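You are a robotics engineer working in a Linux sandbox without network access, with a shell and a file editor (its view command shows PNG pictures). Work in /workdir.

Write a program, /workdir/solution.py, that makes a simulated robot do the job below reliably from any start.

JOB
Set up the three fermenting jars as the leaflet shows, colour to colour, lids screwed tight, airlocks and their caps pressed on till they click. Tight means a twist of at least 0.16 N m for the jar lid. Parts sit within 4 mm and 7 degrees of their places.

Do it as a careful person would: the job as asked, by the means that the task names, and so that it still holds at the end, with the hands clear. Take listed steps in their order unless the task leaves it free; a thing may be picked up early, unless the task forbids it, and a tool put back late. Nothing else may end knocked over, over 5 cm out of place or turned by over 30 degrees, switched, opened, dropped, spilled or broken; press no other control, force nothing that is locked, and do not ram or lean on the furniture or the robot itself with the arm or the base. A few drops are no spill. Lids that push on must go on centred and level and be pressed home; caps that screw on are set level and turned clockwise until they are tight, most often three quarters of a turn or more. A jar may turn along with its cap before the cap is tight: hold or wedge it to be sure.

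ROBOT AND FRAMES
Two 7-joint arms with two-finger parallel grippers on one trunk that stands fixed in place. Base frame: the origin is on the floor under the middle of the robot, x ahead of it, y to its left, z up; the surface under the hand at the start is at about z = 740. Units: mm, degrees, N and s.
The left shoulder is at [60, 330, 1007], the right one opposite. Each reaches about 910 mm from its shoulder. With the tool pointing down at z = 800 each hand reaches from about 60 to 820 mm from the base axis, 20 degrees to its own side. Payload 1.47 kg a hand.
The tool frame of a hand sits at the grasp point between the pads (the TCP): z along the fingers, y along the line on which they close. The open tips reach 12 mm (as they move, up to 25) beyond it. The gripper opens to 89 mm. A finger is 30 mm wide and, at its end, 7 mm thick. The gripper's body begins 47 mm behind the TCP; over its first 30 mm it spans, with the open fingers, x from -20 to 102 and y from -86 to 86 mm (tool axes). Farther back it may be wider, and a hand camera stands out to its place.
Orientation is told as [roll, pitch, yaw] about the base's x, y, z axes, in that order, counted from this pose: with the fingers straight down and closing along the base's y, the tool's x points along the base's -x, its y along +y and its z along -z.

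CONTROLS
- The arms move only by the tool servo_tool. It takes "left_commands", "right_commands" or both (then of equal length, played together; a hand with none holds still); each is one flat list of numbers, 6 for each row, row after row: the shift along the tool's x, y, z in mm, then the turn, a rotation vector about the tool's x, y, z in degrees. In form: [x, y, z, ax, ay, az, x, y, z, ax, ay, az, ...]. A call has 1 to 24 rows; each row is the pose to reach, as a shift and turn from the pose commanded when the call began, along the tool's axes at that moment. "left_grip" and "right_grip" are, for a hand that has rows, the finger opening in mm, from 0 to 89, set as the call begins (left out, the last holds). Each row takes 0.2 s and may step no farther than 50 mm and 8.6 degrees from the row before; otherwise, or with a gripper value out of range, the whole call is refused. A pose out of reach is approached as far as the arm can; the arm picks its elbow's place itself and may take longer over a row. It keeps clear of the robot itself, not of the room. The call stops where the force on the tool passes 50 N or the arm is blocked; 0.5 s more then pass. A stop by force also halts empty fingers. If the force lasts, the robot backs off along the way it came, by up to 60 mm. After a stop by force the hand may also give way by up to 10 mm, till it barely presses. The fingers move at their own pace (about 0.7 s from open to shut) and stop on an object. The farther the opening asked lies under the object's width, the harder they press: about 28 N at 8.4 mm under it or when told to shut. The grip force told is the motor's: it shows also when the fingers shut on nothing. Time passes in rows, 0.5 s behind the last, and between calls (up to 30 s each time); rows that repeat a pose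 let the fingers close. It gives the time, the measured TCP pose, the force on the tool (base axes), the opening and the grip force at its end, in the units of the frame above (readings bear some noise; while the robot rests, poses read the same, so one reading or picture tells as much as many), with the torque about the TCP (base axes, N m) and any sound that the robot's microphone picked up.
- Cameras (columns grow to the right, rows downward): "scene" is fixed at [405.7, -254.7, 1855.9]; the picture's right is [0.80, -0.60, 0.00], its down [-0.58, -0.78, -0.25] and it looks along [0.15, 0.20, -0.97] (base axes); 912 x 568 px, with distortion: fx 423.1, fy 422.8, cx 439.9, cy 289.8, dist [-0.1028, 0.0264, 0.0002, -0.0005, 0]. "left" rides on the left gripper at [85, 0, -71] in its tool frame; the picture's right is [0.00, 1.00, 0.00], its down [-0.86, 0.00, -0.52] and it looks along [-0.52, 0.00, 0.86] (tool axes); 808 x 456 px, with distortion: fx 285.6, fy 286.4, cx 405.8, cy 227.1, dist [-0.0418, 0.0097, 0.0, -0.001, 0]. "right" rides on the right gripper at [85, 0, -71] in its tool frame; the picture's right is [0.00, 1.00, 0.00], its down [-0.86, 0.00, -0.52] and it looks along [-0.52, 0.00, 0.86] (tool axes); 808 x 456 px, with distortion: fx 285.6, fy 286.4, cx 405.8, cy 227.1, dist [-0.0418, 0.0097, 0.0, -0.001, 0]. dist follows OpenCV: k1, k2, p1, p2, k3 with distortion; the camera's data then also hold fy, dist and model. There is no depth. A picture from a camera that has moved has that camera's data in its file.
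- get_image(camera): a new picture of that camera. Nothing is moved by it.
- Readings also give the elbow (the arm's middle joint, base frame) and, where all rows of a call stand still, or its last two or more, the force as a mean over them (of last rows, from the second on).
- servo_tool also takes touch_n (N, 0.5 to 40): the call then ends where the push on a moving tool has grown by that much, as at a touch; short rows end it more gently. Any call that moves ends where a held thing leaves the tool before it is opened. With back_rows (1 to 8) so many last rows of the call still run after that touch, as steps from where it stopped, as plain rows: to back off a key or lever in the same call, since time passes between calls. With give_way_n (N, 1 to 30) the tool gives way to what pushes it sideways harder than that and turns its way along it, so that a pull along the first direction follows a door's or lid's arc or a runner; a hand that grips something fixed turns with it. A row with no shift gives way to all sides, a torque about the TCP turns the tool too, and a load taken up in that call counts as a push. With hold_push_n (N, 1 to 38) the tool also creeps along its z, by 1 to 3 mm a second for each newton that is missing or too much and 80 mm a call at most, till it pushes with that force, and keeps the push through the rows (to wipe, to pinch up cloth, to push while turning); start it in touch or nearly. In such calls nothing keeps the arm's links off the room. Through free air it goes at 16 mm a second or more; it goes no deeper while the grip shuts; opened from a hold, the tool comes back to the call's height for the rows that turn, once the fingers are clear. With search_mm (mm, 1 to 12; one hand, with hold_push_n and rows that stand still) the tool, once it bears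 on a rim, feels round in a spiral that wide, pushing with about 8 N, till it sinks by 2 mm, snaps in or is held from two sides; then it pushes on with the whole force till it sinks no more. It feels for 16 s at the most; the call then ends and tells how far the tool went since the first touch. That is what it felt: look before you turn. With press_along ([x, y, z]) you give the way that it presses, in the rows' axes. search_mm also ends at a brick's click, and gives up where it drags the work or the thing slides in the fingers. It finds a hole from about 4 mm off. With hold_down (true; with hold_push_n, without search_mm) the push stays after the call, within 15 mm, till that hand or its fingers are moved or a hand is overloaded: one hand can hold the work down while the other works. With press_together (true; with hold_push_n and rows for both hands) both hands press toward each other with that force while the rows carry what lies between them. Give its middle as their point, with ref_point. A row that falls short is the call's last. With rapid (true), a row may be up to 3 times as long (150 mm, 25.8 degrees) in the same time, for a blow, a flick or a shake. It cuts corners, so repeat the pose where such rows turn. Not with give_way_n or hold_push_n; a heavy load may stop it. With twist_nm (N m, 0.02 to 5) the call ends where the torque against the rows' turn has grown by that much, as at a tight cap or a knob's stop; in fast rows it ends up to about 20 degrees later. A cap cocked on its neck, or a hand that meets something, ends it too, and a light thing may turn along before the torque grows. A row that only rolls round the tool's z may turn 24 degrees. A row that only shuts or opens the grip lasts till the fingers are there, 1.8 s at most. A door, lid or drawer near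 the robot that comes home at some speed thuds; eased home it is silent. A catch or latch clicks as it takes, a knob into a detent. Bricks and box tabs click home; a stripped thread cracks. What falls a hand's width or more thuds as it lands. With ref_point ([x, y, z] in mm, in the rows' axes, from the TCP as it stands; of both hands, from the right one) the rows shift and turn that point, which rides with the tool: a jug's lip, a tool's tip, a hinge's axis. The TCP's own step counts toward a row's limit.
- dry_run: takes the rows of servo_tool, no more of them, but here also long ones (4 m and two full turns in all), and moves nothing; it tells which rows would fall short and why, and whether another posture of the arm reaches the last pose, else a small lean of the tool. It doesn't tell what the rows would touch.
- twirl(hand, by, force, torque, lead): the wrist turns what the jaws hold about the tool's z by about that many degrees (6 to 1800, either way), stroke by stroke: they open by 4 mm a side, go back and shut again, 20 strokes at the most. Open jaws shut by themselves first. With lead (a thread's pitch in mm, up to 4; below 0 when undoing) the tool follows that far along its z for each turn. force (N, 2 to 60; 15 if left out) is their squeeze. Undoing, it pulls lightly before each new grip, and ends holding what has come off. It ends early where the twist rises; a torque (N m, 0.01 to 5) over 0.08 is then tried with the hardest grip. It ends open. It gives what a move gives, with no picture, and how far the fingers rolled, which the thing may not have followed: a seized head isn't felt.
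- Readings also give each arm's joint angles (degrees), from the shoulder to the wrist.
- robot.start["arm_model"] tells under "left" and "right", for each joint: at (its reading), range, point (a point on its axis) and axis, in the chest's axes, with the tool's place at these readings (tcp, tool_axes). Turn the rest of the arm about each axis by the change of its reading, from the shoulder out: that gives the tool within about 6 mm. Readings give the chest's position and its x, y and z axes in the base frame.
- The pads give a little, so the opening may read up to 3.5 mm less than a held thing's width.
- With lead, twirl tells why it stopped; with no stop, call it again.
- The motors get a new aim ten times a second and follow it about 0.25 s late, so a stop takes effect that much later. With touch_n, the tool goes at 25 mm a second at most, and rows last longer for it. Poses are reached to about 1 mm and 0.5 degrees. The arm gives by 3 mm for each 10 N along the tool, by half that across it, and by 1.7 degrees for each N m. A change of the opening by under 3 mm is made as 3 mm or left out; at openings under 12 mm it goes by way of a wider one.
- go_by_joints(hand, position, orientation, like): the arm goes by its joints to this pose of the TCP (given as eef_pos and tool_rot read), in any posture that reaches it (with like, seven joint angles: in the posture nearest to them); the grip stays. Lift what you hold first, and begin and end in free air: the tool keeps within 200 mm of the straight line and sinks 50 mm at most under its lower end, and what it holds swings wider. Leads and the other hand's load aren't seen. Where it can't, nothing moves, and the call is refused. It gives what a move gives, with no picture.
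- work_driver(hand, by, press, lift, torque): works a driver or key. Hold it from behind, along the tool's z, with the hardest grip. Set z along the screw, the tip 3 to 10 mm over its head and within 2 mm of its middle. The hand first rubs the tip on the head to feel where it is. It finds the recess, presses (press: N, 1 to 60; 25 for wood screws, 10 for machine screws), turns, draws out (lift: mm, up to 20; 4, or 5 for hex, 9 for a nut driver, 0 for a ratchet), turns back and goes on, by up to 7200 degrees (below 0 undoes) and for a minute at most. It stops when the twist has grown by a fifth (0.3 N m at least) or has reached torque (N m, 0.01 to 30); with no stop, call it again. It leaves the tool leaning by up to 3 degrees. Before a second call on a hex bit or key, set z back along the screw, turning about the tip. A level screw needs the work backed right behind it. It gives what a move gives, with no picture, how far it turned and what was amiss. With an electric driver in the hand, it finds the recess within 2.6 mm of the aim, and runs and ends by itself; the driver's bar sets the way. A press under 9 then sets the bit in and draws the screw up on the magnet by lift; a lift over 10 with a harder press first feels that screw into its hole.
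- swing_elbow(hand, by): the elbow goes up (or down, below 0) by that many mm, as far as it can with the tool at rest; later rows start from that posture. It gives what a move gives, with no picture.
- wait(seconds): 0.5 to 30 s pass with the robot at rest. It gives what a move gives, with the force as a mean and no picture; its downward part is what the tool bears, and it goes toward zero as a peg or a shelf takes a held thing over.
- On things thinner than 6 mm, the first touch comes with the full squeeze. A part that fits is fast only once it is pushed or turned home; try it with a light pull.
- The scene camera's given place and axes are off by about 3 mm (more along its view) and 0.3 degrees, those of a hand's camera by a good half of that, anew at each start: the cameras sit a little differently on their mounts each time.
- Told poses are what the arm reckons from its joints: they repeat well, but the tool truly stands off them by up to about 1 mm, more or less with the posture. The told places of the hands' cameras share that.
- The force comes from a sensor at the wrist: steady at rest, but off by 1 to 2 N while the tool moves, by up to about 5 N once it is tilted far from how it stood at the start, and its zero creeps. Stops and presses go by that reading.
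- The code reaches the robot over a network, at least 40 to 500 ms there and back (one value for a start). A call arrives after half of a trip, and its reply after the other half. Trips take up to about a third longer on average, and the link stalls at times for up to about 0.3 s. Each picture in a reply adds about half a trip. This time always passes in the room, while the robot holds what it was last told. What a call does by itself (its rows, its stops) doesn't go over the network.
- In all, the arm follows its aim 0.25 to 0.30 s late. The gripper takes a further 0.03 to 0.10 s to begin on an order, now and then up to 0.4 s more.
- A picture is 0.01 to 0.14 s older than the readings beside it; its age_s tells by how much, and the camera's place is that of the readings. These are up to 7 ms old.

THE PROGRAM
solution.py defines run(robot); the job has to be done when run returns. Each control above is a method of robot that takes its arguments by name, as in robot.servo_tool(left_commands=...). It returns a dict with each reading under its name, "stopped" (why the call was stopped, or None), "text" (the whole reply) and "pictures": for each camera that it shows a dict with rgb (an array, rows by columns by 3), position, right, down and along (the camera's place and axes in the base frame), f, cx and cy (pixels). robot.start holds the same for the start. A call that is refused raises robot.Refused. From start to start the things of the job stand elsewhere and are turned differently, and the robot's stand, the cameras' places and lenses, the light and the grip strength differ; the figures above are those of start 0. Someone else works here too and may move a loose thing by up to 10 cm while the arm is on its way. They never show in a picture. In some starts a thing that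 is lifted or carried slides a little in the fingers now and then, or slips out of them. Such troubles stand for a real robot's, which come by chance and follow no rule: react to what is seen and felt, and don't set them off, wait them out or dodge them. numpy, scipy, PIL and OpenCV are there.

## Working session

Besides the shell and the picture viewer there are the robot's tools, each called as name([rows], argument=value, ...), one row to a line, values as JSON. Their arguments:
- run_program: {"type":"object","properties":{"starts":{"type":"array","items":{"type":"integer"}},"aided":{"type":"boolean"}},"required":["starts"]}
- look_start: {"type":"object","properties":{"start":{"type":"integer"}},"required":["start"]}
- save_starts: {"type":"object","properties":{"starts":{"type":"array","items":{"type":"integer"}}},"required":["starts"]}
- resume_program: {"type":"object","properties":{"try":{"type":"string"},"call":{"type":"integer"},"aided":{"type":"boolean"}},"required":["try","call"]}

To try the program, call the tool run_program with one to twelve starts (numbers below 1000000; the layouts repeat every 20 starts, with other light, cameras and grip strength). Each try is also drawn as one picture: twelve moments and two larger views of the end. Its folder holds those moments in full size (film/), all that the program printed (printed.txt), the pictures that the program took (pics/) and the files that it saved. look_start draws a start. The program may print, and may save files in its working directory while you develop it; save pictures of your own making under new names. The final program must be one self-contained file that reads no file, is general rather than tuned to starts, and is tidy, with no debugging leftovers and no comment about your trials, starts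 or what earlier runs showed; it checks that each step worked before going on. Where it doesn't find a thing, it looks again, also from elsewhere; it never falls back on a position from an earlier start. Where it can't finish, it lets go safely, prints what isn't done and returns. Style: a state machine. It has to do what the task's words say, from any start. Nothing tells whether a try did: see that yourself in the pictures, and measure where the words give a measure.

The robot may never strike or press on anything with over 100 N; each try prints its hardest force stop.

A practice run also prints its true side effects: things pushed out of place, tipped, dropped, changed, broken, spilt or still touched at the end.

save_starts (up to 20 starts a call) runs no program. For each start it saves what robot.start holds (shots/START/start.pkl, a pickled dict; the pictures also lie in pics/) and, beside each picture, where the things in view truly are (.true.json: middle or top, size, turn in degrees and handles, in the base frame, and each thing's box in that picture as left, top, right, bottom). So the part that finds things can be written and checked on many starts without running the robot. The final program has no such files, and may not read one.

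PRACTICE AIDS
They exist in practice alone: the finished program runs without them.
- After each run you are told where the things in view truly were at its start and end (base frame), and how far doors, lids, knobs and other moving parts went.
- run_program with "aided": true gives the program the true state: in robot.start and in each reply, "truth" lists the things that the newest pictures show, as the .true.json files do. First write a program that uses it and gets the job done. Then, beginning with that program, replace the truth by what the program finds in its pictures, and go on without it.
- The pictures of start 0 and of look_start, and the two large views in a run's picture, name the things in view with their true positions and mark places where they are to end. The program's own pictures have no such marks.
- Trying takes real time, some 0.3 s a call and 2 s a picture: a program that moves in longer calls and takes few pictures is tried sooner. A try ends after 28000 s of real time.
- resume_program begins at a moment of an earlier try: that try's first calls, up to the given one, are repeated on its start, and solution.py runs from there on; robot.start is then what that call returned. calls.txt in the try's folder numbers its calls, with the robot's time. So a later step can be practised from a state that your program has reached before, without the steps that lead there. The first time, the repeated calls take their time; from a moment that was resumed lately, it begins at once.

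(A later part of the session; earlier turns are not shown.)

```bash
cd /workdir; cat src/e_arm*
```

```text
# ---------------------------------------------------------------- an arm

FLANGE, WRIST_OFFSET, ARM_LENGTH = 247.0, 76.0, 648.5
REACH_MARGIN = 6.0
PLAIN_POSTURE = [0, -5, 0, 115, 0, 70, 0]
IN_HAND = np.array([0.3, 0.1, 0.3, 0.1, 0.8, 0.1])
BODY = np.vstack([skin(piece, 16) for piece in BODY_PIECES]
                 + [dots(46, -back, 12) for back in range(160, 300, 22)])

# Poses of the tool in a part's frame, with the fingers shut to a width across its axis.
Grips = namedtuple("Grips", "width poses")


@cache
def hand_points(opening):
    return np.vstack([BODY, *(skin(piece, 8) for piece in finger_pieces(opening))])


def placed(frames, points):
    """The points as each of the frames carries them (frames x points x 3)."""
    frames = np.asarray(frames)
    return points @ frames[..., :3, :3].swapaxes(-1, -2) + frames[..., None, :3, 3]


def line(start, end, step, sweep=None):
    """Poses from one to another, a step apart at most, turning by the sweep about the vertical."""
    (yaw, lean), (end_yaw, end_lean) = yaw_and_lean(start[:3, :3]), yaw_and_lean(end[:3, :3])
    sweep = wrap(end_yaw - yaw) if sweep is None else sweep
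    shift = end[:3, 3] - start[:3, 3]
    count = int(1 + max(norm(shift) / step, np.hypot(sweep, norm(end_lean - lean)) / 7.5))
    return [pose(start[:3, 3] + share * shift,
                 tool_axes(yaw + share * sweep, lean + share * (end_lean - lean)))
            for share in np.arange(1, count + 1) / count]


class Linkage:
    """The joints of an arm: what it reaches, and how it will move to get there."""

    def __init__(self, start, side):
        model = start["arm_model"][side]
        chest = pose(start["chest position"], orthogonal(np.transpose(start["chest axes"])))
        self.sign = 1 if side == "left" else -1
        self.places = apply(chest, model["point"])
        self.axes = unit(np.array(model["axis"]) @ chest[:3, :3].T)
        self.tool = chest @ pose(model["tcp"], orthogonal(np.transpose(model["tool_axes"])))
        self.readings, self.limits = np.array(model["at"]), np.array(model["range"]).T
        self.shoulder = self.places[0]

    def to_flange(self, frames):
        return frames[..., :3, 3] - FLANGE * frames[..., :3, 2] - self.shoulder

    def spare_reach(self, frames):
        span = self.to_flange(frames)
        along = np.sum(span * frames[..., :3, 2], -1)
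        across = np.sqrt(np.sum(span ** 2, -1) - along ** 2)
        return ARM_LENGTH - np.hypot(along, across - WRIST_OFFSET)

    def twist(self, frames):
        """About how far the wrist is turned from the middle of its range."""
        x, z = frames[..., :3, 0], frames[..., :3, 2]
        level = x - (z - UP) * (x[..., 2] / (z[..., 2] - 1 - 1e-9))[..., None]
        return wrap(heading(level) - heading(self.to_flange(frames)))

    def within_reach(self, frame):
        """The pose, leant outward and at last drawn inward till the arm reaches it."""
        outward = unit(self.to_flange(frame) * (1, 1, 0))
        lean = pose(axes=turn(0.5 * np.cross(outward, UP)))
        while self.spare_reach(frame) < REACH_MARGIN - 1:
            if angle_between(frame[:3, 2], -UP) < 60:
                frame = pose(frame[:3, 3], (lean @ frame)[:3, :3])
            else:
                frame = shifted(frame, -outward)
        return frame

    def untwisted(self, frame, limit=135):
        twist = self.twist(frame)
        return pose(frame[:3, 3], turn(UP * (np.clip(twist, -limit, limit) - twist)) @ frame[:3, :3])

    def chain(self, joints):
        """The tool's pose, and the places and the axes of the joints, at given readings."""
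        axes, shift, places, directions = np.eye(3), np.zeros(3), [], []
        turns = turn(self.axes * (joints - self.readings)[:, None])
        for place, axis, own in zip(self.places, self.axes, turns):
            places.append(axes @ place + shift)
            directions.append(axes @ axis)
            axes = axes @ own
            shift = places[-1] - axes @ place
        return pose(shift, axes) @ self.tool, np.array(places), np.array(directions)

    def elbow_swing(self, places):
        """The elbow's angle from its highest place, the way it swings, and its radius."""
        span = unit(places[4] - self.shoulder)
        out = places[3] - self.shoulder
        out = out - span * (out @ span)
        top = unit(UP - span * span[2])
        angle = np.degrees(np.arctan2(np.cross(out, top) @ span, out @ top))
        return angle, unit(np.cross(span, out)), norm(out)

    def follow(self, joints, goal, plain):
        """The joints after the least motion to a pose nearby, kept to the plain posture or not."""
        for _ in range(3):
            tool, places, axes = self.chain(joints)
            effects = np.vstack([np.cross(axes, tool[:3, 3] - places).T, 300 * axes.T,
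                                 30 * plain * np.eye(7)[2]])
            errors = np.r_[goal[:3, 3] - tool[:3, 3],
                           300 * np.radians(turn_vector(goal[:3, :3] @ tool[:3, :3].T)),
                           30 * plain * np.radians(np.clip(-joints[2], -4, 4))]
            damped = effects @ effects.T + 15 ** 2 * np.eye(7)
            joints = joints + np.degrees(effects.T @ np.linalg.solve(damped, errors))
        return joints

    def forearm(self, joints):
        """The middles of balls, 50 mm in radius, that cover the wrist and the forearm."""
        _, places, axes = self.chain(joints)
        along = unit(places[3] - places[4])
        along = axes[4] * np.sign(axes[4] @ along)
        return [places[4] + back * along + aside * axes[5]
                for back in range(0, 340, 55) for aside in (-45, 0, 45)]


class Arm:
    """An arm with its hand and camera, and what the hand holds."""

    def __init__(self, robot, side, world):
        self.robot, self.side, self.world = robot, side, world
        self.linkage, self.camera = Linkage(robot.start, side), Camera()
        self.sign = self.linkage.sign
        self.load = self.hold = None
        self.width, self.clicked = 0.0, False
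        self.read(robot.start)
        self.aim = self.at

    def read(self, reply):
        side = self.side
        axes = Rotation.from_euler("xyz", reply[side + "_tool_rot"], degrees=True).as_matrix()
        self.at = pose(reply[side + "_eef_pos"], axes @ TOOL_DOWN)
        self.joints = np.array(reply[side + "_joint angles"])
        self.opening, self.force = reply[side + "_opening"], np.array(reply[side + "_wrist_force"])
        self.clicked |= any(word in str(reply.get("heard")) for word in ("snap", "click"))
        if self.load:
            self.load.pose = self.at @ self.hold
        return reply

    def servo(self, frames, grip=None, **options):
        """Plays poses as rows. Tells why it was stopped, if it was."""
        rows = np.concatenate([step_between(self.aim, frame) for frame in frames])
        options[self.side + "_commands"] = rows.tolist()
        if grip is not None:
            options[self.side + "_grip"] = float(np.clip(grip, 0, 89))
        stopped = self.read(self.robot.servo_tool(**options))["stopped"]
        self.aim = self.at if stopped else frames[-1]
        return stopped

    def move(self, frames, grip=None):
        """Follows poses through free air, and keeps the elbow up and away from the room."""
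        while frames:
            self.raise_elbow()
            rows = frames[:self.safe_rows(frames[:22])]
            frames = frames[len(rows):]
            stopped = self.servo(rows + rows[-1:] * (0 if frames else 2), grip)
            if stopped or norm(self.at[:3, 3] - self.aim[:3, 3]) > (15 if frames else 5):
                self.aim = self.at
                raise Trouble(f"the {self.side} arm did not get there ({stopped})")

    def raise_elbow(self):
        places = self.linkage.chain(self.joints)[1]
        angle, _, radius = self.linkage.elbow_swing(places)
        if abs(angle) > 30 or self.sign * places[3, 1] > 410:
            drop = radius * (1 - np.cos(np.radians(angle)))
            self.read(self.robot.swing_elbow(hand=self.side, by=float(drop + 10)))

    def safe_rows(self, frames):
        joints = self.joints
        for count, frame in enumerate(frames):
            joints = self.linkage.follow(joints, frame, plain=False)
            places = self.linkage.chain(joints)[1]
            if count and (abs(self.linkage.elbow_swing(places)[0]) > 45
                          or self.sign * places[3, 1] > 450):
                return count
        return len(frames)

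    def outline(self):
        """Points all over the hand and its load, in the tool's frame."""
        points = hand_points(round(self.opening))
        return np.vstack([points, apply(self.hold, self.load.shape.points)]) if self.load else points

    def route(self, goal, step=40.0):
        """Poses that lead up, across above everything, and down to the goal."""
        linkage, start = self.linkage, self.aim
        wrist = self.sign * self.joints[6]
        sweep = (linkage.twist(goal) - wrist - wrap(linkage.twist(start) - wrist)
                 + heading(linkage.to_flange(goal)) - heading(linkage.to_flange(start)))
        ends = [start, goal]
        while True:
            across = [linkage.within_reach(frame) for frame in [ends[0], *line(*ends, step, sweep)]]
            points = placed(across, self.outline()[::3]).reshape(-1, 3)
            lack = np.max(self.world.roof(points, self.load) - points[:, 2])
            if lack < 2:
                break
            level = min(end[2, 3] for end in ends) + min(lack, 25)
            ends = [shifted(end, UP * max(level - end[2, 3], 0)) for end in ends]
        way = line(start, ends[0], step) + across if ends[0][2, 3] > start[2, 3] else across[1:]
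        if ends[1][2, 3] > goal[2, 3]:
            near = shifted(goal, UP * min(ends[1][2, 3] - goal[2, 3], 50))
            way += [ends[1], *line(ends[1], near, step), *line(near, goal, 18)]
        return self.rows_through(way)

    def rows_through(self, frames):
        way = [self.aim, *map(self.linkage.within_reach, frames)]
        return [row for here, there in zip(way, way[1:]) for row in line(here, there, 48)]

    def reaches(self, goal):
        """Whether the joints allow the way to a pose, with the forearm clear of things."""
        joints, balls = self.joints, []
        for frame in self.route(goal):
            joints = self.linkage.follow(joints, frame, plain=True)
            miss = step_between(self.linkage.chain(joints)[0], frame)
            low, high = self.linkage.limits
            if norm(miss) > 8 or np.any(joints < low + 8) or np.any(joints > high - 12) or joints[5] < 10:
                return False
            balls += self.linkage.forearm(joints)
        balls = np.array(balls)
        return balls[:, 2].min() > TABLE + 55 and all(
            thing.distance(balls).min() > 50 for thing in self.world.known(self.load))

    def go(self, goal, grip=None):
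        self.move(self.route(goal, 32.0 if self.load else 45.0), grip)

    def step_to(self, goal):
        if self.linkage.spare_reach(goal) < 0:
            raise Trouble(f"the {self.side} arm is too short")
        self.move(line(self.aim, goal, 20))

    def rise(self, by):
        self.move(self.rows_through(line(self.aim, shifted(self.aim, UP * by), 20)))

    def back_off(self):
        """Rises a little from wherever the hand has come to rest, even if it leans on something."""
        self.aim = self.at
        self.servo([shifted(self.aim, UP * 12)] * 3)
        self.aim = self.at

    def lower(self, goal, force, step=4.0):
        """Goes straight down to a pose, or till it touches with a force. Tells whether it did."""
        self.aim = self.at
        depth = self.at[2, 3] - goal[2, 3]
        frames = line(shifted(goal, UP * depth), goal, max(step, depth / 21))
        stopped = self.servo(frames + frames[-1:], touch_n=force)
        if stopped and "as much as was asked" in stopped:
            self.aim = shifted(goal, UP * (self.at[2, 3] - goal[2, 3]))
        elif stopped:
            raise Trouble(f"the {self.side} hand was stopped ({stopped})")
        return bool(stopped)

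    def press(self):
        """Presses straight down, more firmly each time, till something clicks."""
        for force in (28, 38):
            if not self.clicked and not self.lower(shifted(self.aim, -force * UP), force, step=1.0):
                self.servo([shifted(self.aim, UP * (self.at[2, 3] - self.aim[2, 3]))] * 2)

    def twirl(self, by, torque):
        """Turns what is between the fingers. Tells how far, and whether it ended at the torque."""
        reply = self.robot.twirl(hand=self.side, by=by, force=25, torque=torque, lead=3 * np.sign(by))
        self.read(reply)
        self.aim = self.at
        return abs(reply.get("fingers rolled", 0)), "torque asked" in str(reply["stopped"])

        self.servo([self.aim] * 2, opening)

    def take(self, part, grip, width):
        self.width = width
        self.set_grip(width - 10)
        if not self.holds():
            self.set_grip(max(self.opening, width) + 9)
            raise Trouble(f"the fingers missed the {part.name}")
        self.load, self.hold = part, inverse(grip)

    @property
    def grips(self):
        return Grips(self.width, inverse(self.hold)[None])

    def holds(self):
        return max(self.width - 5, 1.2) < self.opening < self.width + 3.5

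    def let_go(self):
        self.load = None
        self.set_grip(self.opening + 9)

    def check_load(self, shot):
        """Finds how the load sits in the fingers. Tells how far it has slid or turned."""
        part, axes, others = self.load, self.at[:3, :3], self.world.known(self.load)
        if not self.holds():
            raise Trouble(f"the {part.name} has left the fingers")
        slides = np.array([(x, 0, z) for x in range(-12, 13) for z in range(-8, 17)]) @ axes.T
        pads, angles = self.at @ pose(15 * UP), np.arange(-24, 25, 4)
        frames = [nudged(pads, (0, 0, 0, 0, angle, 0)) @ inverse(pads) @ part.pose for angle in angles]
        table = np.array([edge_scores([shot], part.shape, frame, others, slides) for frame in frames])
        table -= 0.008 * np.abs(slides[:, 2]) + 0.025 * norm(slides[:, :2]) + 0.01 * np.abs(angles)[:, None]
        angle, slide = np.unravel_index(table.argmax(), table.shape)
        part.pose = shifted(frames[angle], slides[slide])
        adjust([(part, [shot], IN_HAND)], others, axes=axes)
        before, self.hold = self.hold, inverse(self.at) @ part.pose
        return norm(step_between(inverse(before), inverse(self.hold)))

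    def look(self):
        self.aim = self.at
        picture = self.robot.get_image(camera=self.side)["pictures"][self.side]
        return Shot(picture, self.camera, self.opening)

    def view(self, point, yaw=None):
        """Takes a picture with the tool pointing down, at a point or as near above it as is safe."""
        yaw = yaw_and_lean(self.aim[:3, :3])[0] if yaw is None else yaw
        frame = self.linkage.within_reach(self.linkage.untwisted(pose(point, tool_axes(yaw))))
        points = apply(frame, self.outline())
        lack = np.max(self.world.roof(points, self.load) - points[:, 2], initial=0)
        self.go(shifted(frame, UP * lack))
        return self.look()

    def views_around(self, point, height):
        """Pictures of a place from three sides."""
        ahead = heading(point - self.linkage.shoulder) + 180
        return [self.view(np.r_[point[:2], TABLE + height], ahead + twist) for twist in (-120, 0, 120)]

    def straighten(self):
        """Brings the arm back to the plain posture, with its elbow over the line to the hand."""
        place = [480, 280 * self.sign, 1070]
        self.go(pose(place, tool_axes(180)))
        with suppress(self.robot.Refused):
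            self.read(self.robot.go_by_joints(hand=self.side, position=place, orientation=[0, 0, 180],
                                              like=PLAIN_POSTURE))
        self.aim = self.at

    def park(self):
        goal = pose((470, 460 * self.sign, 1010), tool_axes(180 + 18 * self.sign))
        if norm(self.aim[:3, 3] - goal[:3, 3]) > 20:
            if abs(self.joints[2]) > 55:
                self.straighten()
            self.go(goal)
```

```bash
cd /workdir; cat src/f_plan*
```

```text
# ---------------------------------------------------------------- grips and plans

TILTS = (0, 15, -15, 30, -30, 45, -45, 55)
HOVER = 65.0
PLAY = 14.0
RELAY_COST = 3.0


def grips(width, height, tilts=TILTS, depth=0.0, aside=10.0):
    """Grips in which the axis meets the pads at a height, and at a depth from their tips.

    With no depth, that is the height of the fingers' lowest corner, and tilted fingers reach
    aside of the axis.
    """
    poses = []
    for tilt in tilts:
        axes, off = turn((0, tilt, 0)) @ TOOL_DOWN, 0 if depth else aside * np.clip(tilt / 20, -1, 1)
        lift = 0 if depth else (15 - abs(off)) * abs(np.sin(np.radians(tilt)))
        poses.append(pose(UP * (height + lift) - axes @ (-off, 0, fingertip(width) - depth), axes))
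    return Grips(width, np.array(poses))


def grips_all_round(width, height, depth=5.0, yaw=0):
    """Grips from every side, with the middle or a corner of the pads."""
    return Grips(width, np.array([upright(0, yaw) @ grip @ pose((aside, 0, 0))
                                  for grip in grips(width, height, range(-180, 180, 5), depth).poses
                                  for aside in (0, -7, 7, -11, 11)]))


@dataclass(frozen=True, eq=False)
class Fitting:
    """How a part is held and how it goes into its place. Heights count from that place."""

    grips: Grips
    rescues: list           # the grips that pick it up after a fall
    entry: float            # where it begins to go in
    seated: float           # below which it is in
    drop: float = 0.0       # where the fingers are about to meet the rim and let it slide down
    touch: float = 5.0      # the force that tells that it is down
    push: bool = False      # whether it may be pressed home while it is held
    screws: bool = False
    top: float = 0.0        # where fingers press on it, if it has to click


JAR_FITTING = Fitting(grips(55.4, 48, depth=12), [grips_all_round(55.4, 36, 14)],
                      entry=18, seated=6, touch=6)
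WEIGHT_FITTING = Fitting(grips(13.8, 15.5), [grips_all_round(36, 5.5)],
                         entry=28.5, seated=19, drop=14.5, touch=4)
LID_FITTING = Fitting(grips(52, 2.5), [grips_all_round(52, 7)], entry=12.5, seated=9, screws=True)
LID_SCREWING = grips(52, 2.5, tilts=[0])
CUP_FITTING = Fitting(grips(33.6, 49, (-45, -60, -35, -90, -105, 90, 105, 120, 135), depth=6), [],
                      entry=9.5, seated=4.5, push=True, top=71.8)
BELL_FITTING = Fitting(grips(18.8, 22), [grips_all_round(18.8, 23, 4)],
                       entry=42, seated=27, drop=21.5, touch=4)
CAP_FITTING = Fitting(grips(39.4, 2.5), [grips_all_round(39.4, 3, 4)],
                      entry=9, seated=5.5, touch=12, top=11.5)
SLATE_FITTING = Fitting(grips(5.8, 47, depth=10),
                        [grips_all_round(5.8, 43, 12), grips_all_round(45.6, 29, 4, yaw=90)],
                        entry=18, seated=9)
TAMPER_FITTING = Fitting(grips(24, 107, depth=10), [grips_all_round(18, 62, 7)], entry=18, seated=8)


def nearest_stance(shape, frame, near):
    """A frame, turned about its z to lie nearest to another while the shape looks the same."""
    axes = (inverse(frame) @ near)[:3, :3]
    yaw = heading((turn(swing(axes[:, 2], UP)) @ axes)[:, 0])
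    return frame @ upright(0, round(yaw / shape.period) * shape.period if shape.period else yaw)


# Tool poses (grips x turns of the part), and what each would cost each arm.
Options = namedtuple("Options", "grips frames costs")
# An arm, its grip and the tool's poses. With a spot, that is where the part is set down.
Choice = namedtuple("Choice", "cost arm width grip frames spot", defaults=[None])


class Planner:
    """Chooses arms and grips that are within reach and clear of everything."""

    def __init__(self, world, arms):
        self.world, self.arms = world, arms

    def room(self, frames, opening, besides):
        """How far the hand stays from things at each pose; below zero if it meets table or wall."""
        (_, back), (right, left) = self.world.table
        room = np.full(len(frames), -1.0)
        for first in range(0, len(frames), 64):
            points = placed(frames[first:first + 64], hand_points(round(opening)))
            inside = np.flatnonzero((points[..., 2].min(1) > TABLE + 1.5) & (points[..., 0].max(1) < back)
                                    & (points[..., 1].min(1) > right - 60) & (points[..., 1].max(1) < left + 60))
            if len(inside):
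                room[first + inside] = self.world.clearance(points[inside], *besides)
        return room

    def options(self, part, frame, grips, play=PLAY, above=40, besides=()):
        """The ways to hold a part at a frame, with the hand free to open and to rise from there."""
        turns = np.array([upright(0, yaw) for yaw in range(0, 360, part.shape.period or 15)])
        frames = (frame @ turns)[None] @ grips.poses[:, None]
        raised = upright(UP * above) @ frames
        lean = angle_between(frames[..., :3, 2], -UP)
        costs = []
        for arm in self.arms:
            spare = np.minimum(arm.linkage.spare_reach(frames), arm.linkage.spare_reach(raised))
            twist = np.abs(arm.linkage.twist(frames))
            across = -np.minimum(arm.sign * frames[..., 1, 3],
                                 arm.sign * (frames[..., 1, 3] - FLANGE * frames[..., 1, 2]))
            able = ((spare > REACH_MARGIN) & (twist < 152) & (across < 310) & (lean < 62)
                    & (np.abs(frames[..., 2, 1]) < 0.3))
            cost = ((lean / 38) ** 2 + 4 * frames[..., 2, 1] ** 2 + 0.4 * (twist / 150) ** 4
                    + 0.7 * np.exp(-spare.clip(0) / 15) + across.clip(0) / 400)
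            costs.append(np.where(able, cost, np.inf))
        costs = np.array(costs)
        able = np.isfinite(costs).any(0)
        if able.any():
            room = self.room(frames[able], grips.width + play, (part, *besides))
            costs[:, able] += np.where(room > 2.5, 3 * np.exp(-room / 5), np.inf)
        return Options(grips, frames, costs)

    def leaving(self, task, part, grips):
        fitting = task.fitting
        return self.options(part, shifted(task.goal, UP * fitting.drop), grips, 8,
                            fitting.entry - fitting.drop + 12, [task.support])

    @staticmethod
    def least_costs(*ends):
        return sum(end.costs.min(2) for end in ends)

    def choose(self, *ends, only=None, rather=None):
        """The cheapest arm and grip that serve all ends and that the joints allow."""
        for _ in range(40):
            totals = self.least_costs(*ends)
            totals[[only not in (None, arm) for arm in self.arms]] = np.inf
            totals[[rather is arm for arm in self.arms]] -= 0.4
            side, grip = np.unravel_index(totals.argmin(), totals.shape)
            if np.isinf(totals[side, grip]):
                break
            arm, turns = self.arms[side], [end.costs[side, grip].argmin() for end in ends]
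            frames = [end.frames[grip, index] for end, index in zip(ends, turns)]
            for end, index, frame in zip(ends, turns, frames):
                if not arm.reaches(frame):
                    end.costs[side, grip, index] = np.inf
                    break
            else:
                width, poses = ends[0].grips
                return Choice(totals[side, grip], arm, width, poses[grip], frames)
        return None

    def spots(self, part, rest, count=8):
        """Poses of a resting part in easy reach, with the most bare table around them."""
        places = table_grid((380, 661), (-400, 401), 20).reshape(-1, 3)
        free = np.min([thing.distance(places + 8 * UP) for thing in self.world.known(part)], 0)
        for _ in range(count):
            if free.max() > part.shape.size + 12:
                place = places[free.argmax()]
                free[norm(places - place) < 100] = 0
                yield from (upright(place, yaw) @ rest for yaw in resting_turns(part.shape, rest, 22))

    def set_downs(self, part, rest, grips, *ends, only=None):
        """The ways to leave a part on a free spot."""
        for spot in self.spots(part, rest):
            choice = self.choose(*ends, self.options(part, spot, grips, 9, 30), only=only)
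            if choice:
                yield choice._replace(spot=choice.frames[-1] @ inverse(choice.grip))

    def resting_place(self, arm):
        """A pose on a free spot in which an arm can leave its load, as laid out if possible."""
        part = arm.load
        for rest in (*part.shape.landings, part.shape.resting(part.pose[:3, :3])):
            for choice in self.set_downs(part, rest, arm.grips, only=arm):
                return choice.spot
        raise Trouble(f"there is no room to leave the {part.name}")

    def rescues(self, part, frame, fitting, rests):
        """The ways to bring a fallen part from a frame to one of some rests."""
        for rest, grips in itertools.product(rests, fitting.rescues):
            usable = np.isfinite(self.options(part, frame, grips).costs).any((0, 2))
            if usable.any():
                grips = grips._replace(poses=grips.poses[usable])
                yield from self.set_downs(part, rest, grips, self.options(part, frame, grips))

    def right(self, part, fitting):
        """A move that sets a fallen part up, or tips it that way, or lays it where that can be done."""
        better = [rest for rest in part.shape.landings if angle_between(rest[2, :3], UP) < part.tipped - 45]
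        shifts = self.rescues(part, part.pose, fitting, [part.shape.resting(part.pose[:3, :3])])
        shifts = (shift for shift in shifts if any(self.rescues(part, shift.spot, fitting, better)))
        return next(itertools.chain(self.rescues(part, part.pose, fitting, better), shifts), None)

    def plan(self, task, part):
        """The first move on a part's way to its place."""
        if part.fallen:
            return self.right(part, task.fitting)
        grips = task.fitting.grips
        start, end = self.options(part, part.pose, grips), self.leaving(task, part, grips)
        best = self.choose(start, end)
        limit = (best.cost if best else np.inf) - RELAY_COST
        if self.least_costs(start).min() + self.least_costs(end).min() < limit:
            stops = [self.options(part, spot, grips) for spot in self.spots(part, part.shape.rest)]
            costs = [self.least_costs(start, stop).min() + self.least_costs(stop, end).min()
                     for stop in stops]
            for index in np.argsort(costs)[:8]:
                first = self.choose(start, stops[index]) if costs[index] < limit else None
                second = first and self.choose(stops[index], end)
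                if second and first.cost + second.cost < limit:
                    limit = first.cost + second.cost
                    best = first._replace(cost=limit + RELAY_COST,
                                          spot=first.frames[1] @ inverse(first.grip))
        return best
```

```bash
cd /workdir; cat src/g_job*; cat dev/show.sh dev/sub.py dev/vis.py dev/replay.py; cat /tmp/v.py; ls; ls runs 2>/dev/null | tail -20
```

```text
# ---------------------------------------------------------------- the job

SURVEY = ((680, 380, 90), (620, 100, 90), (600, 70, 270), (680, 390, 270), (450, 290, 180))
TIGHT = 0.24
LEAST_TURN = 180.0
PATIENCE = 10


@dataclass(eq=False)
class Task:
    """One of some like parts is to go to a place on a support, after an earlier task."""

    parts: list
    support: Thing
    offset: tuple
    fitting: Fitting
    after: "Task" = None
    part: Thing = None
    placed: bool = False
    fast: bool = False
    done: bool = False
    turned: float = 0.0
    misses: int = 0
    doubts: int = 0
    searches: int = 0
    troubles: int = 0

    @property
    def goal(self):
        return self.support.pose @ pose(self.offset)

    @property
    def open(self):
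        return not self.done and self.troubles < PATIENCE and (self.after is None or self.after.done)


def leaflet_steps(world):
    """The tasks, step by step as the leaflet orders them."""
    columns = []
    for colour, jar, lid, cup, cap in zip(COLOURS, world.jars, world.lids, world.cups, world.caps):
        column = [Task([jar], world.stand, (POCKETS[colour], 0, 12), JAR_FITTING),
                  Task(world.weights, jar, (0, 0, 47.5), WEIGHT_FITTING),
                  Task([lid], jar, (0, 0, 64), LID_FITTING),
                  Task([cup], lid, (0, 0, 13.2), CUP_FITTING),
                  Task(world.bells, cup, (0, 0, 30), BELL_FITTING),
                  Task([cap], cup, (0, 0, 63), CAP_FITTING)]
        for earlier, later in zip(column, column[1:]):
            later.after = earlier
        columns.append(column)
    return [*zip(*columns), [Task([world.slate], world.stand, (SLOT, 0, 12), SLATE_FITTING)],
            [Task([world.tamper], world.stand, (HOLE, 0, 12), TAMPER_FITTING)]]


class Job:
    """The state machine. Each state does one thing, checks it and returns the next state."""

    def __init__(self, robot):
        self.robot, self.world = robot, World()
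        self.arms = [Arm(robot, side, self.world) for side in ("left", "right")]
        self.planner = Planner(self.world, self.arms)
        self.steps = leaflet_steps(self.world)
        self.arm, self.task = self.arms[0], None
        self.choice = self.spot = self.last_seen = None
        self.surveys, self.inspected = 0, False

    def run(self):
        state = self.survey
        while state:
            try:
                state = state()
            except (Trouble, self.robot.Refused) as trouble:
                print("Trouble:", trouble)
                state = self.after_trouble(state)

    def after_trouble(self, state):
        if state == self.finish:
            return self.report
        if self.task is None:
            return self.survey if self.surveys < 4 else self.finish
        self.task.troubles += 1
        return self.recover if self.task.troubles < PATIENCE + 3 else self.finish

    def use(self, arm):
        """Gives an arm the table to itself."""
        for other in self.arms:
            if other is not arm:
                other.park()
        if abs(arm.joints[2]) > 65 and not arm.load:
            arm.straighten()
        self.arm = arm
        return arm

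    def scan(self):
        """Pictures of the whole table, from other places each time."""
        shift, shots = 45 * towards(140 * self.surveys) * (self.surveys > 0) + (0, -30, 0), []
        self.surveys += 1
        for arm in self.arms:
            self.use(arm).set_grip(89)
            shots += [arm.view(shift * (0.5, 1, 0) + (x, y * arm.sign, 1000), yaw * arm.sign)
                      for x, y, yaw in SURVEY]
        return shots

    def find_stand(self, support):
        """Measures the stand and a part on it anew, from three sides."""
        shots = self.arm.views_around(self.world.stand.middle, 240)
        self.world.follow(self.world.stand, shots)
        self.world.locate(support, shots)

    def locate(self, support, shot):
        if not self.world.locate(support, [shot]) and self.task.doubts < 2:
            self.task.doubts += 1
            self.find_stand(support)
            raise Trouble("the stand is not where it was")

    def lose(self, part):
        self.last_seen, part.pose = part.middle, None

    # States that find things.

    def survey(self):
        world = self.world
        for arm in self.arms:
            arm.straighten()
        shots = self.scan()
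        world.table = Chart(shots, world.table, []).table_area()
        world.seek_all(shots)
        if world.stand.pose is None:
            raise Trouble("the stand is not to be seen")
        for arm in self.arms[::-1]:
            shots += self.use(arm).views_around(world.stand.middle, 160)
            world.calibrate([shot for shot in shots if shot.camera is arm.camera])
        world.seek_all(shots)
        return self.choose

    def search(self):
        """Looks for a missing part near its last place, and after that all over the table."""
        world, place, self.last_seen = self.world, self.last_seen, None
        if place is not None:
            arm = min(self.arms, key=lambda arm: norm(place - arm.linkage.shoulder))
            self.use(arm).set_grip(89)
            shots, area = arm.views_around(place, 220), square(place, 300)
        elif self.task.searches < 2:
            self.task.searches += 1
            shots, area = self.scan(), None
        else:
            self.task.troubles = PATIENCE
            return self.choose
        world.seek(world.missing(), shots, area, spare=6, fallen=True)
        return self.choose

    # States that bring a part to its place.

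    def choose(self):
        """Takes up the next task. Within a step the far pockets come first."""
        if self.last_seen is not None:
            return self.search
        for step in self.steps:
            tasks = [task for task in step if task.open]
            if tasks:
                self.task = min(tasks, key=lambda task: (task.troubles // 4, -task.goal[0, 3]))
                return self.fasten if self.task.placed else self.plan
        return self.finish if self.inspected else self.inspect

    def plan(self):
        task, world = self.task, self.world
        parts = [part for part in task.parts if part.pose is not None and part not in world.on_stand]
        if not parts:
            return self.search
        plans = [(self.planner.plan(task, part), part) for part in parts]
        plans = [plan for plan in plans if plan[0]]
        if not plans:
            raise Trouble(f"no grip takes the {parts[0].name} to its place")
        self.choice, task.part = min(plans, key=lambda plan: plan[0].cost + 10 * plan[1].fallen)
        self.spot = self.choice.spot
        return self.approach

    def approach(self):
        """Hovers over the part and looks whether it, and what lies around it, has been moved."""
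        part, choice = self.task.part, self.choice
        arm, planned = self.use(choice.arm), choice.frames[0]
        arm.go(shifted(planned, UP * HOVER), choice.width + PLAY)
        shot = arm.look()
        if not self.world.follow(part, [shot]):
            self.lose(part)
            raise Trouble(f"the {part.name} is gone")
        self.world.refresh(shot, part)
        frame = nearest_stance(part.shape, part.pose, planned @ inverse(choice.grip)) @ choice.grip
        if (norm(step_between(planned, frame)) > 9
                or self.planner.room([frame], choice.width + PLAY, [part])[0] < 1):
            raise Trouble(f"the {part.name}, or something beside it, has been moved")
        choice.frames[0] = frame
        return self.grasp

    def grasp(self):
        arm, part, frame = self.arm, self.task.part, self.choice.frames[0]
        arm.step_to(shifted(frame, UP * 40))
        if arm.lower(frame, 5):
            if arm.at[2, 3] > frame[2, 3] + 2:
                self.lose(part)
                raise Trouble(f"something is in the way of taking the {part.name}")
            arm.rise(2)
        arm.take(part, self.choice.grip, self.choice.width)
        return self.carry if self.spot is None else self.set_down

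    def set_down(self):
        """Leaves the part on a free spot, from where a better grip can take it."""
        arm, part = self.arm, self.arm.load
        if self.spot is None:
            self.spot = self.planner.resting_place(arm)
        arm.go(shifted(self.spot @ inverse(arm.hold), UP * 22))
        shot = arm.look()
        slide = arm.check_load(shot)
        self.world.refresh(shot, part)
        if slide > 6 and self.task.open:
            self.spot = None
            raise Trouble(f"the {part.name} has slid in the fingers")
        frame = nearest_stance(part.shape, self.spot, part.pose) @ inverse(arm.hold)
        arm.step_to(shifted(frame, UP * 10))
        arm.lower(shifted(frame, -6 * UP), 4, step=2)
        arm.let_go()
        part.pose, self.spot = frame @ arm.hold, None
        if part.tipped > 10:
            self.task.troubles += 1
            self.lose(part)
        arm.rise(HOVER)
        return self.choose

    def carry(self):
        arm, task, fitting = self.arm, self.task, self.task.fitting
        choice = self.planner.choose(self.planner.leaving(task, task.part, arm.grips), only=arm)
        if choice is None or arm.width != fitting.grips.width:
            task.troubles += 1
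            return self.set_down
        arm.go(shifted(choice.frames[0], UP * (fitting.entry - fitting.drop + 12)))
        return self.seat

    def seat(self):
        """Sees how part and place lie to each other, and lowers the part in by touch."""
        arm, task, part, fitting = self.arm, self.task, self.task.part, self.task.fitting
        shot = arm.look()
        if arm.check_load(shot) > 8:
            raise Trouble(f"the {part.name} has slid in the fingers")
        self.locate(task.support, shot)
        aside = 0.75 * np.sqrt(task.misses) * towards(137.5 * task.misses)
        frame = shifted(nearest_stance(part.shape, task.goal, part.pose), aside) @ inverse(arm.hold)
        arm.step_to(shifted(frame, UP * (fitting.entry + 5)))
        arm.clicked = False
        touched = arm.lower(shifted(frame, UP * (fitting.drop or -8)), fitting.touch, step=2)
        if part.pose[2, 3] > task.goal[2, 3] + fitting.seated or not (touched or fitting.drop):
            task.misses += 1
            arm.rise(task.goal[2, 3] + fitting.entry + 12 - part.pose[2, 3])
            if task.misses % 4:
                return self.seat
            self.find_stand(task.support)
            raise Trouble(f"the {part.name} does not go in")
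        if fitting.push:
            arm.press()
        elif fitting.drop and touched:
            arm.rise(1.5)
        return self.release

    def release(self):
        arm, task, part = self.arm, self.task, self.task.part
        arm.let_go()
        height = part.pose[2, 3] - task.goal[2, 3] if task.fitting.screws else 0
        part.pose = nearest_stance(part.shape, task.goal, part.pose) @ pose(UP * height)
        self.world.on_stand.append(part)
        task.placed, task.fast, task.turned = True, arm.clicked, 0.0
        arm.rise(HOVER)
        return self.fasten

    # States that make a part fast and check it.

    def fasten(self):
        if self.task.fitting.screws and not self.task.fast:
            return self.screw
        return self.press if self.task.fitting.top and not self.task.fast else self.verify

    def hover_over_part(self, grips, play):
        """Brings a hand over a part on the stand. Gives the pose at which it meets the part."""
        part = self.task.part
        choice = self.planner.choose(self.planner.options(part, part.pose, grips, play, 12), rather=self.arm)
        if choice is None:
            raise Trouble(f"no hand gets at the {part.name}")
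        arm = self.use(choice.arm)
        arm.go(shifted(choice.frames[0], UP * 45), grips.width + play)
        self.locate(part, arm.look())
        return nearest_stance(part.shape, part.pose, choice.frames[0] @ inverse(choice.grip)) @ choice.grip

    def screw(self):
        task, lid = self.task, self.task.part
        frame = self.hover_over_part(LID_SCREWING, 9)
        arm = self.arm
        arm.step_to(shifted(frame, UP * 20))
        if arm.lower(frame, 5) and arm.at[2, 3] > frame[2, 3] + 2:
            raise Trouble(f"something is in the way of turning the {lid.name}")
        turned, tight = arm.twirl(720, TIGHT)
        task.turned += turned
        if tight and task.turned < LEAST_TURN:
            arm.twirl(-task.turned - 45, 2 * TIGHT)
            arm.set_grip(LID_SCREWING.width + 9)
            task.turned = 0.0
            raise Trouble(f"the {lid.name} jammed early")
        lid.pose[2, 3], task.fast = task.goal[2, 3], tight
        arm.rise(HOVER)
        if not tight:
            raise Trouble(f"the {lid.name} is not tight yet")
        return self.verify

    def press(self):
        """Presses the part home from above with the fingertips."""
        task = self.task
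        opening = 24 if task.fitting.push else 16
        frame = self.hover_over_part(grips(opening, task.fitting.top, TILTS[:5], aside=15), 0)
        arm = self.arm
        arm.step_to(shifted(frame, UP * 11))
        arm.clicked = False
        arm.lower(shifted(frame, -4 * UP), 5, step=2)
        arm.press()
        task.fast = arm.clicked or task.troubles > 1
        arm.rise(40)
        if not task.fast:
            raise Trouble(f"the {task.part.name} did not click")
        return self.verify

    def verify(self):
        """Looks whether the part sits in its place; if it seems not to, also from other sides."""
        arm, task, part, world = self.arm, self.task, self.task.part, self.world
        above = part.middle + UP * (part.shape.middle[2] + 70)
        around = [task.support] if task.fitting.drop else []
        task.done = (world.sits(part, [arm.view(above)], *around)
                     or world.sits(part, arm.views_around(above, above[2] - TABLE), *around))
        if not task.done:
            world.on_stand.remove(part)
            task.placed = task.fast = False
            if not world.measure(part, [arm.look()], FREE):
                self.lose(part)
            raise Trouble(f"the {part.name} does not sit in its place")
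        return self.choose

    def inspect(self):
        """Looks over the stand once more, and takes up again what no longer seems to sit."""
        self.inspected = True
        shots = self.arm.views_around(self.world.stand.middle, 260)
        for task in itertools.chain(*self.steps[-3:]):
            task.done = task.done and self.world.sits(task.part, shots)
        return self.choose

    # States that end a trouble, or the job.

    def recover(self):
        arm = self.arm
        arm.back_off()
        if arm.load and not arm.holds():
            self.lose(arm.load)
            arm.load = None
        if arm.load:
            return self.carry if self.task.open and self.spot is None else self.set_down
        arm.rise(HOVER - 12)
        return self.choose

    def finish(self):
        arm = self.arm
        if arm.load:
            arm.lower(shifted(arm.at, UP * (TABLE - arm.at[2, 3])), 4)
            arm.let_go()
        for arm in (arm, *self.arms):
            arm.park()
        return self.report

    def report(self):
        for task in (task for step in self.steps for task in step if not task.done):
            print(f"Not done: the {task.parts[0].name} for the {task.support.name}.")


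def run(robot):
    Job(robot).run()
#!/bin/bash
# show.sh RUN FROM TO [width]
f=runs/$1/log.txt; [ -f $f ] || f=runs/$1/printed.txt
sed -n "$2,$3p" $f | sed -E 's/ cpu [0-9]+//; s/ +/ /g; s/\[ /[/g; s/ \]/]/g; s/-0\.([] ])/0\1/g; s/0\.([] ])/0\1/g; s/ M \[[^]]*\]//; s/lower ([0-9]+) from \[[^]]*\]/lower \1/' | cut -c1-${4:-150}
def sub(path, pairs):
    path='/workdir/src/'+path; s=open(path).read()
    for a,b in pairs:
        assert s.count(a)==1,(path,a,s.count(a))
        s=s.replace(a,b)
    open(path,'w').write(s)
def between(path, start, end, text):
    path='/workdir/src/'+path; s=open(path).read(); assert s.count(start)==1,(start,s.count(start))
    i=s.index(start); j=s.index(end,i+len(start)) if end else len(s)
    open(path,'w').write(s[:i]+text+s[j:])
import sys,glob,pickle,json,time
sys.path.insert(0,'/workdir/dev')
for f in sorted(glob.glob('/workdir/src/[a-d]_*.py')): exec(compile(open(f).read(),f,'exec'))
from PIL import Image
np.set_printoptions(suppress=True,linewidth=170,precision=2)
def truth(s):
    seen={}
    for c in ('scene','left','right'):
        for t in json.load(open(f'/workdir/shots/{s%20}/pics/000_{c}.true.json'))['things']: seen[(t['name'],tuple(t['centre']))]=t
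    return list(seen.values())
def draw(shot,things,s=1,box=None,others=None):
    im=shot.picture['rgb'].copy()
    im[~shot.clear]=im[~shot.clear]//2+np.uint8([60,0,0])
    x0,y0,x1,y1=box or (0,0,808,456)
    im=cv2.resize(im[y0:y1,x0:x1],None,fx=s,fy=s,interpolation=cv2.INTER_CUBIC)
    for t in things:
        L=outline(shot,t.shape,t.pose,[o for o in (others or things) if o is not t])
        for p in L.pixels: cv2.circle(im,tuple((((p-(x0,y0)+0.5)*s-0.5)*16).round().astype(int)),12,(0,255,255),-1,cv2.LINE_AA,4)
    return im
def crop(shot,t,others,s=4,r=None):
    c=shot.project(t.middle); r=r or int(t.shape.size*286/norm(t.middle-shot.place)*1.3+4)
    x0,y0=int(max(0,c[0]-r)),int(max(0,c[1]-r))
    return draw(shot,[t],s,(x0,y0,min(808,x0+2*r),min(456,y0+2*r)),others)
def grid(ims,cols,out='/tmp/s.png'):
    h=max(i.shape[0] for i in ims); w=max(i.shape[1] for i in ims)
    W=np.zeros((h*((len(ims)+cols-1)//cols),w*cols,3),np.uint8)
    for k,i in enumerate(ims): W[k//cols*h:k//cols*h+i.shape[0],k%cols*w:k%cols*w+i.shape[1]]=i
    Image.fromarray(W).save(out)
def load_survey(s):
    d=pickle.load(open(sorted(glob.glob(f'/workdir/runs/01[01]_start{s}/shots.pkl'))[-1],'rb'))
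    cams={'left':Camera(),'right':Camera()}
    return [Shot(q['pic'],cams[q['side']],q['opening']) for q in d['shots'] if q['tag']!='start'],cams
def report(w,s):
    T=truth(s); out=[]
    for t in w.things:
        if t.pose is None: out.append(f'!!{t.name} MISSING'); continue
        c=t.middle; near=min(T,key=lambda q:norm(c[:2]-q['centre'][:2])); d=norm(c[:2]-near['centre'][:2])
        out.append(f"{t.name}:{getattr(t,'score',0):.2f}"+(f"/{d:.1f}" if d<25 else f"@{c[0]:.0f},{c[1]:.0f}"))
    for q in T:
        if min(norm(t.middle[:2]-q['centre'][:2]) for t in w.known())>4: out.append(f"!!unmatched {q['name']} {q['centre']}")
    print(s,' '.join(out))
def load_x(path):
    if not path.endswith('.pkl'): path=glob.glob(path+'*.pkl')[0]
    d=pickle.load(open(path,'rb'))
    p=dict(d['pic']); p['rgb']=cv2.imdecode(p['rgb'],1)
    cam=Camera(); cam.error=d['error']; cam.table_colours=list(d['colours'])
    shot=Shot(p,cam,d['opening'])
    w=World(); w.table=d['table']
    for t,f in zip(w.things,d['poses']): t.pose=f
    w.on_stand=[w.things[i] for i in d['on_stand']]
    d['part']=None if d['part'] is None else w.things[d['part']]
    d['support']=None if d['support'] is None else w.things[d['support']]
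    return shot,w,d
def zoom(shot,things,point,r=80,s=3,others=None):
    c=shot.project(np.asarray(point,float)).astype(int)
    x0,y0=int(np.clip(c[0]-r,0,808-2*r)),int(np.clip(c[1]-r,0,456-2*r))
    return draw(shot,things,s,(x0,y0,x0+2*r,y0+2*r),others)
exec(open('/workdir/dev/vis.py').read())
for f in ('e_arm','f_plan','g_job'): exec(compile(open(f'/workdir/src/{f}.py').read(),f,'exec'))
class R: pass
def rebuild(run,n):
    s=int(run.split('start')[1]); r=R(); r.start=pickle.load(open(f'/workdir/shots/{s%20}/start.pkl','rb'))
    shot,w,d=load_x(f'/workdir/runs/{run}/x{n:03d}')
    arms=[Arm(r,'left',w),Arm(r,'right',w)]; arm=arms[d['side']=='right']
    arm.at=arm.aim=d['at']; arm.opening=d['opening']
    if 'joints' in d: arm.joints=d['joints']
    if d['hold'] is not None: arm.load,arm.hold=d['part'],d['hold']
    return shot,w,d,arms,arm
exec(open('/workdir/dev/vis.py').read())
run=sys.argv[1]; ims=[]
for n in sys.argv[2:]:
    shot,w,d=load_x(f'/workdir/runs/{run}/x{int(n):03d}')
    im=draw(shot,w.known(),1); cv2.putText(im,f"{n} {d['state']}",(5,20),0,0.7,(255,255,255),2)
    ims.append(im)
grid(ims,2)
__pycache__
build.sh
dev
dump.py
pics
runs
shots
solution.py
src
start0
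010_start9
011_start0
011_start1
012_start0
013_start1
013_start2
013_start3
013_start4
013_start5
013_start6
013_start7
013_start8
014_start1
014_start10
014_start3
014_start4
014_start5
014_start7
014_start8
014_start9
```

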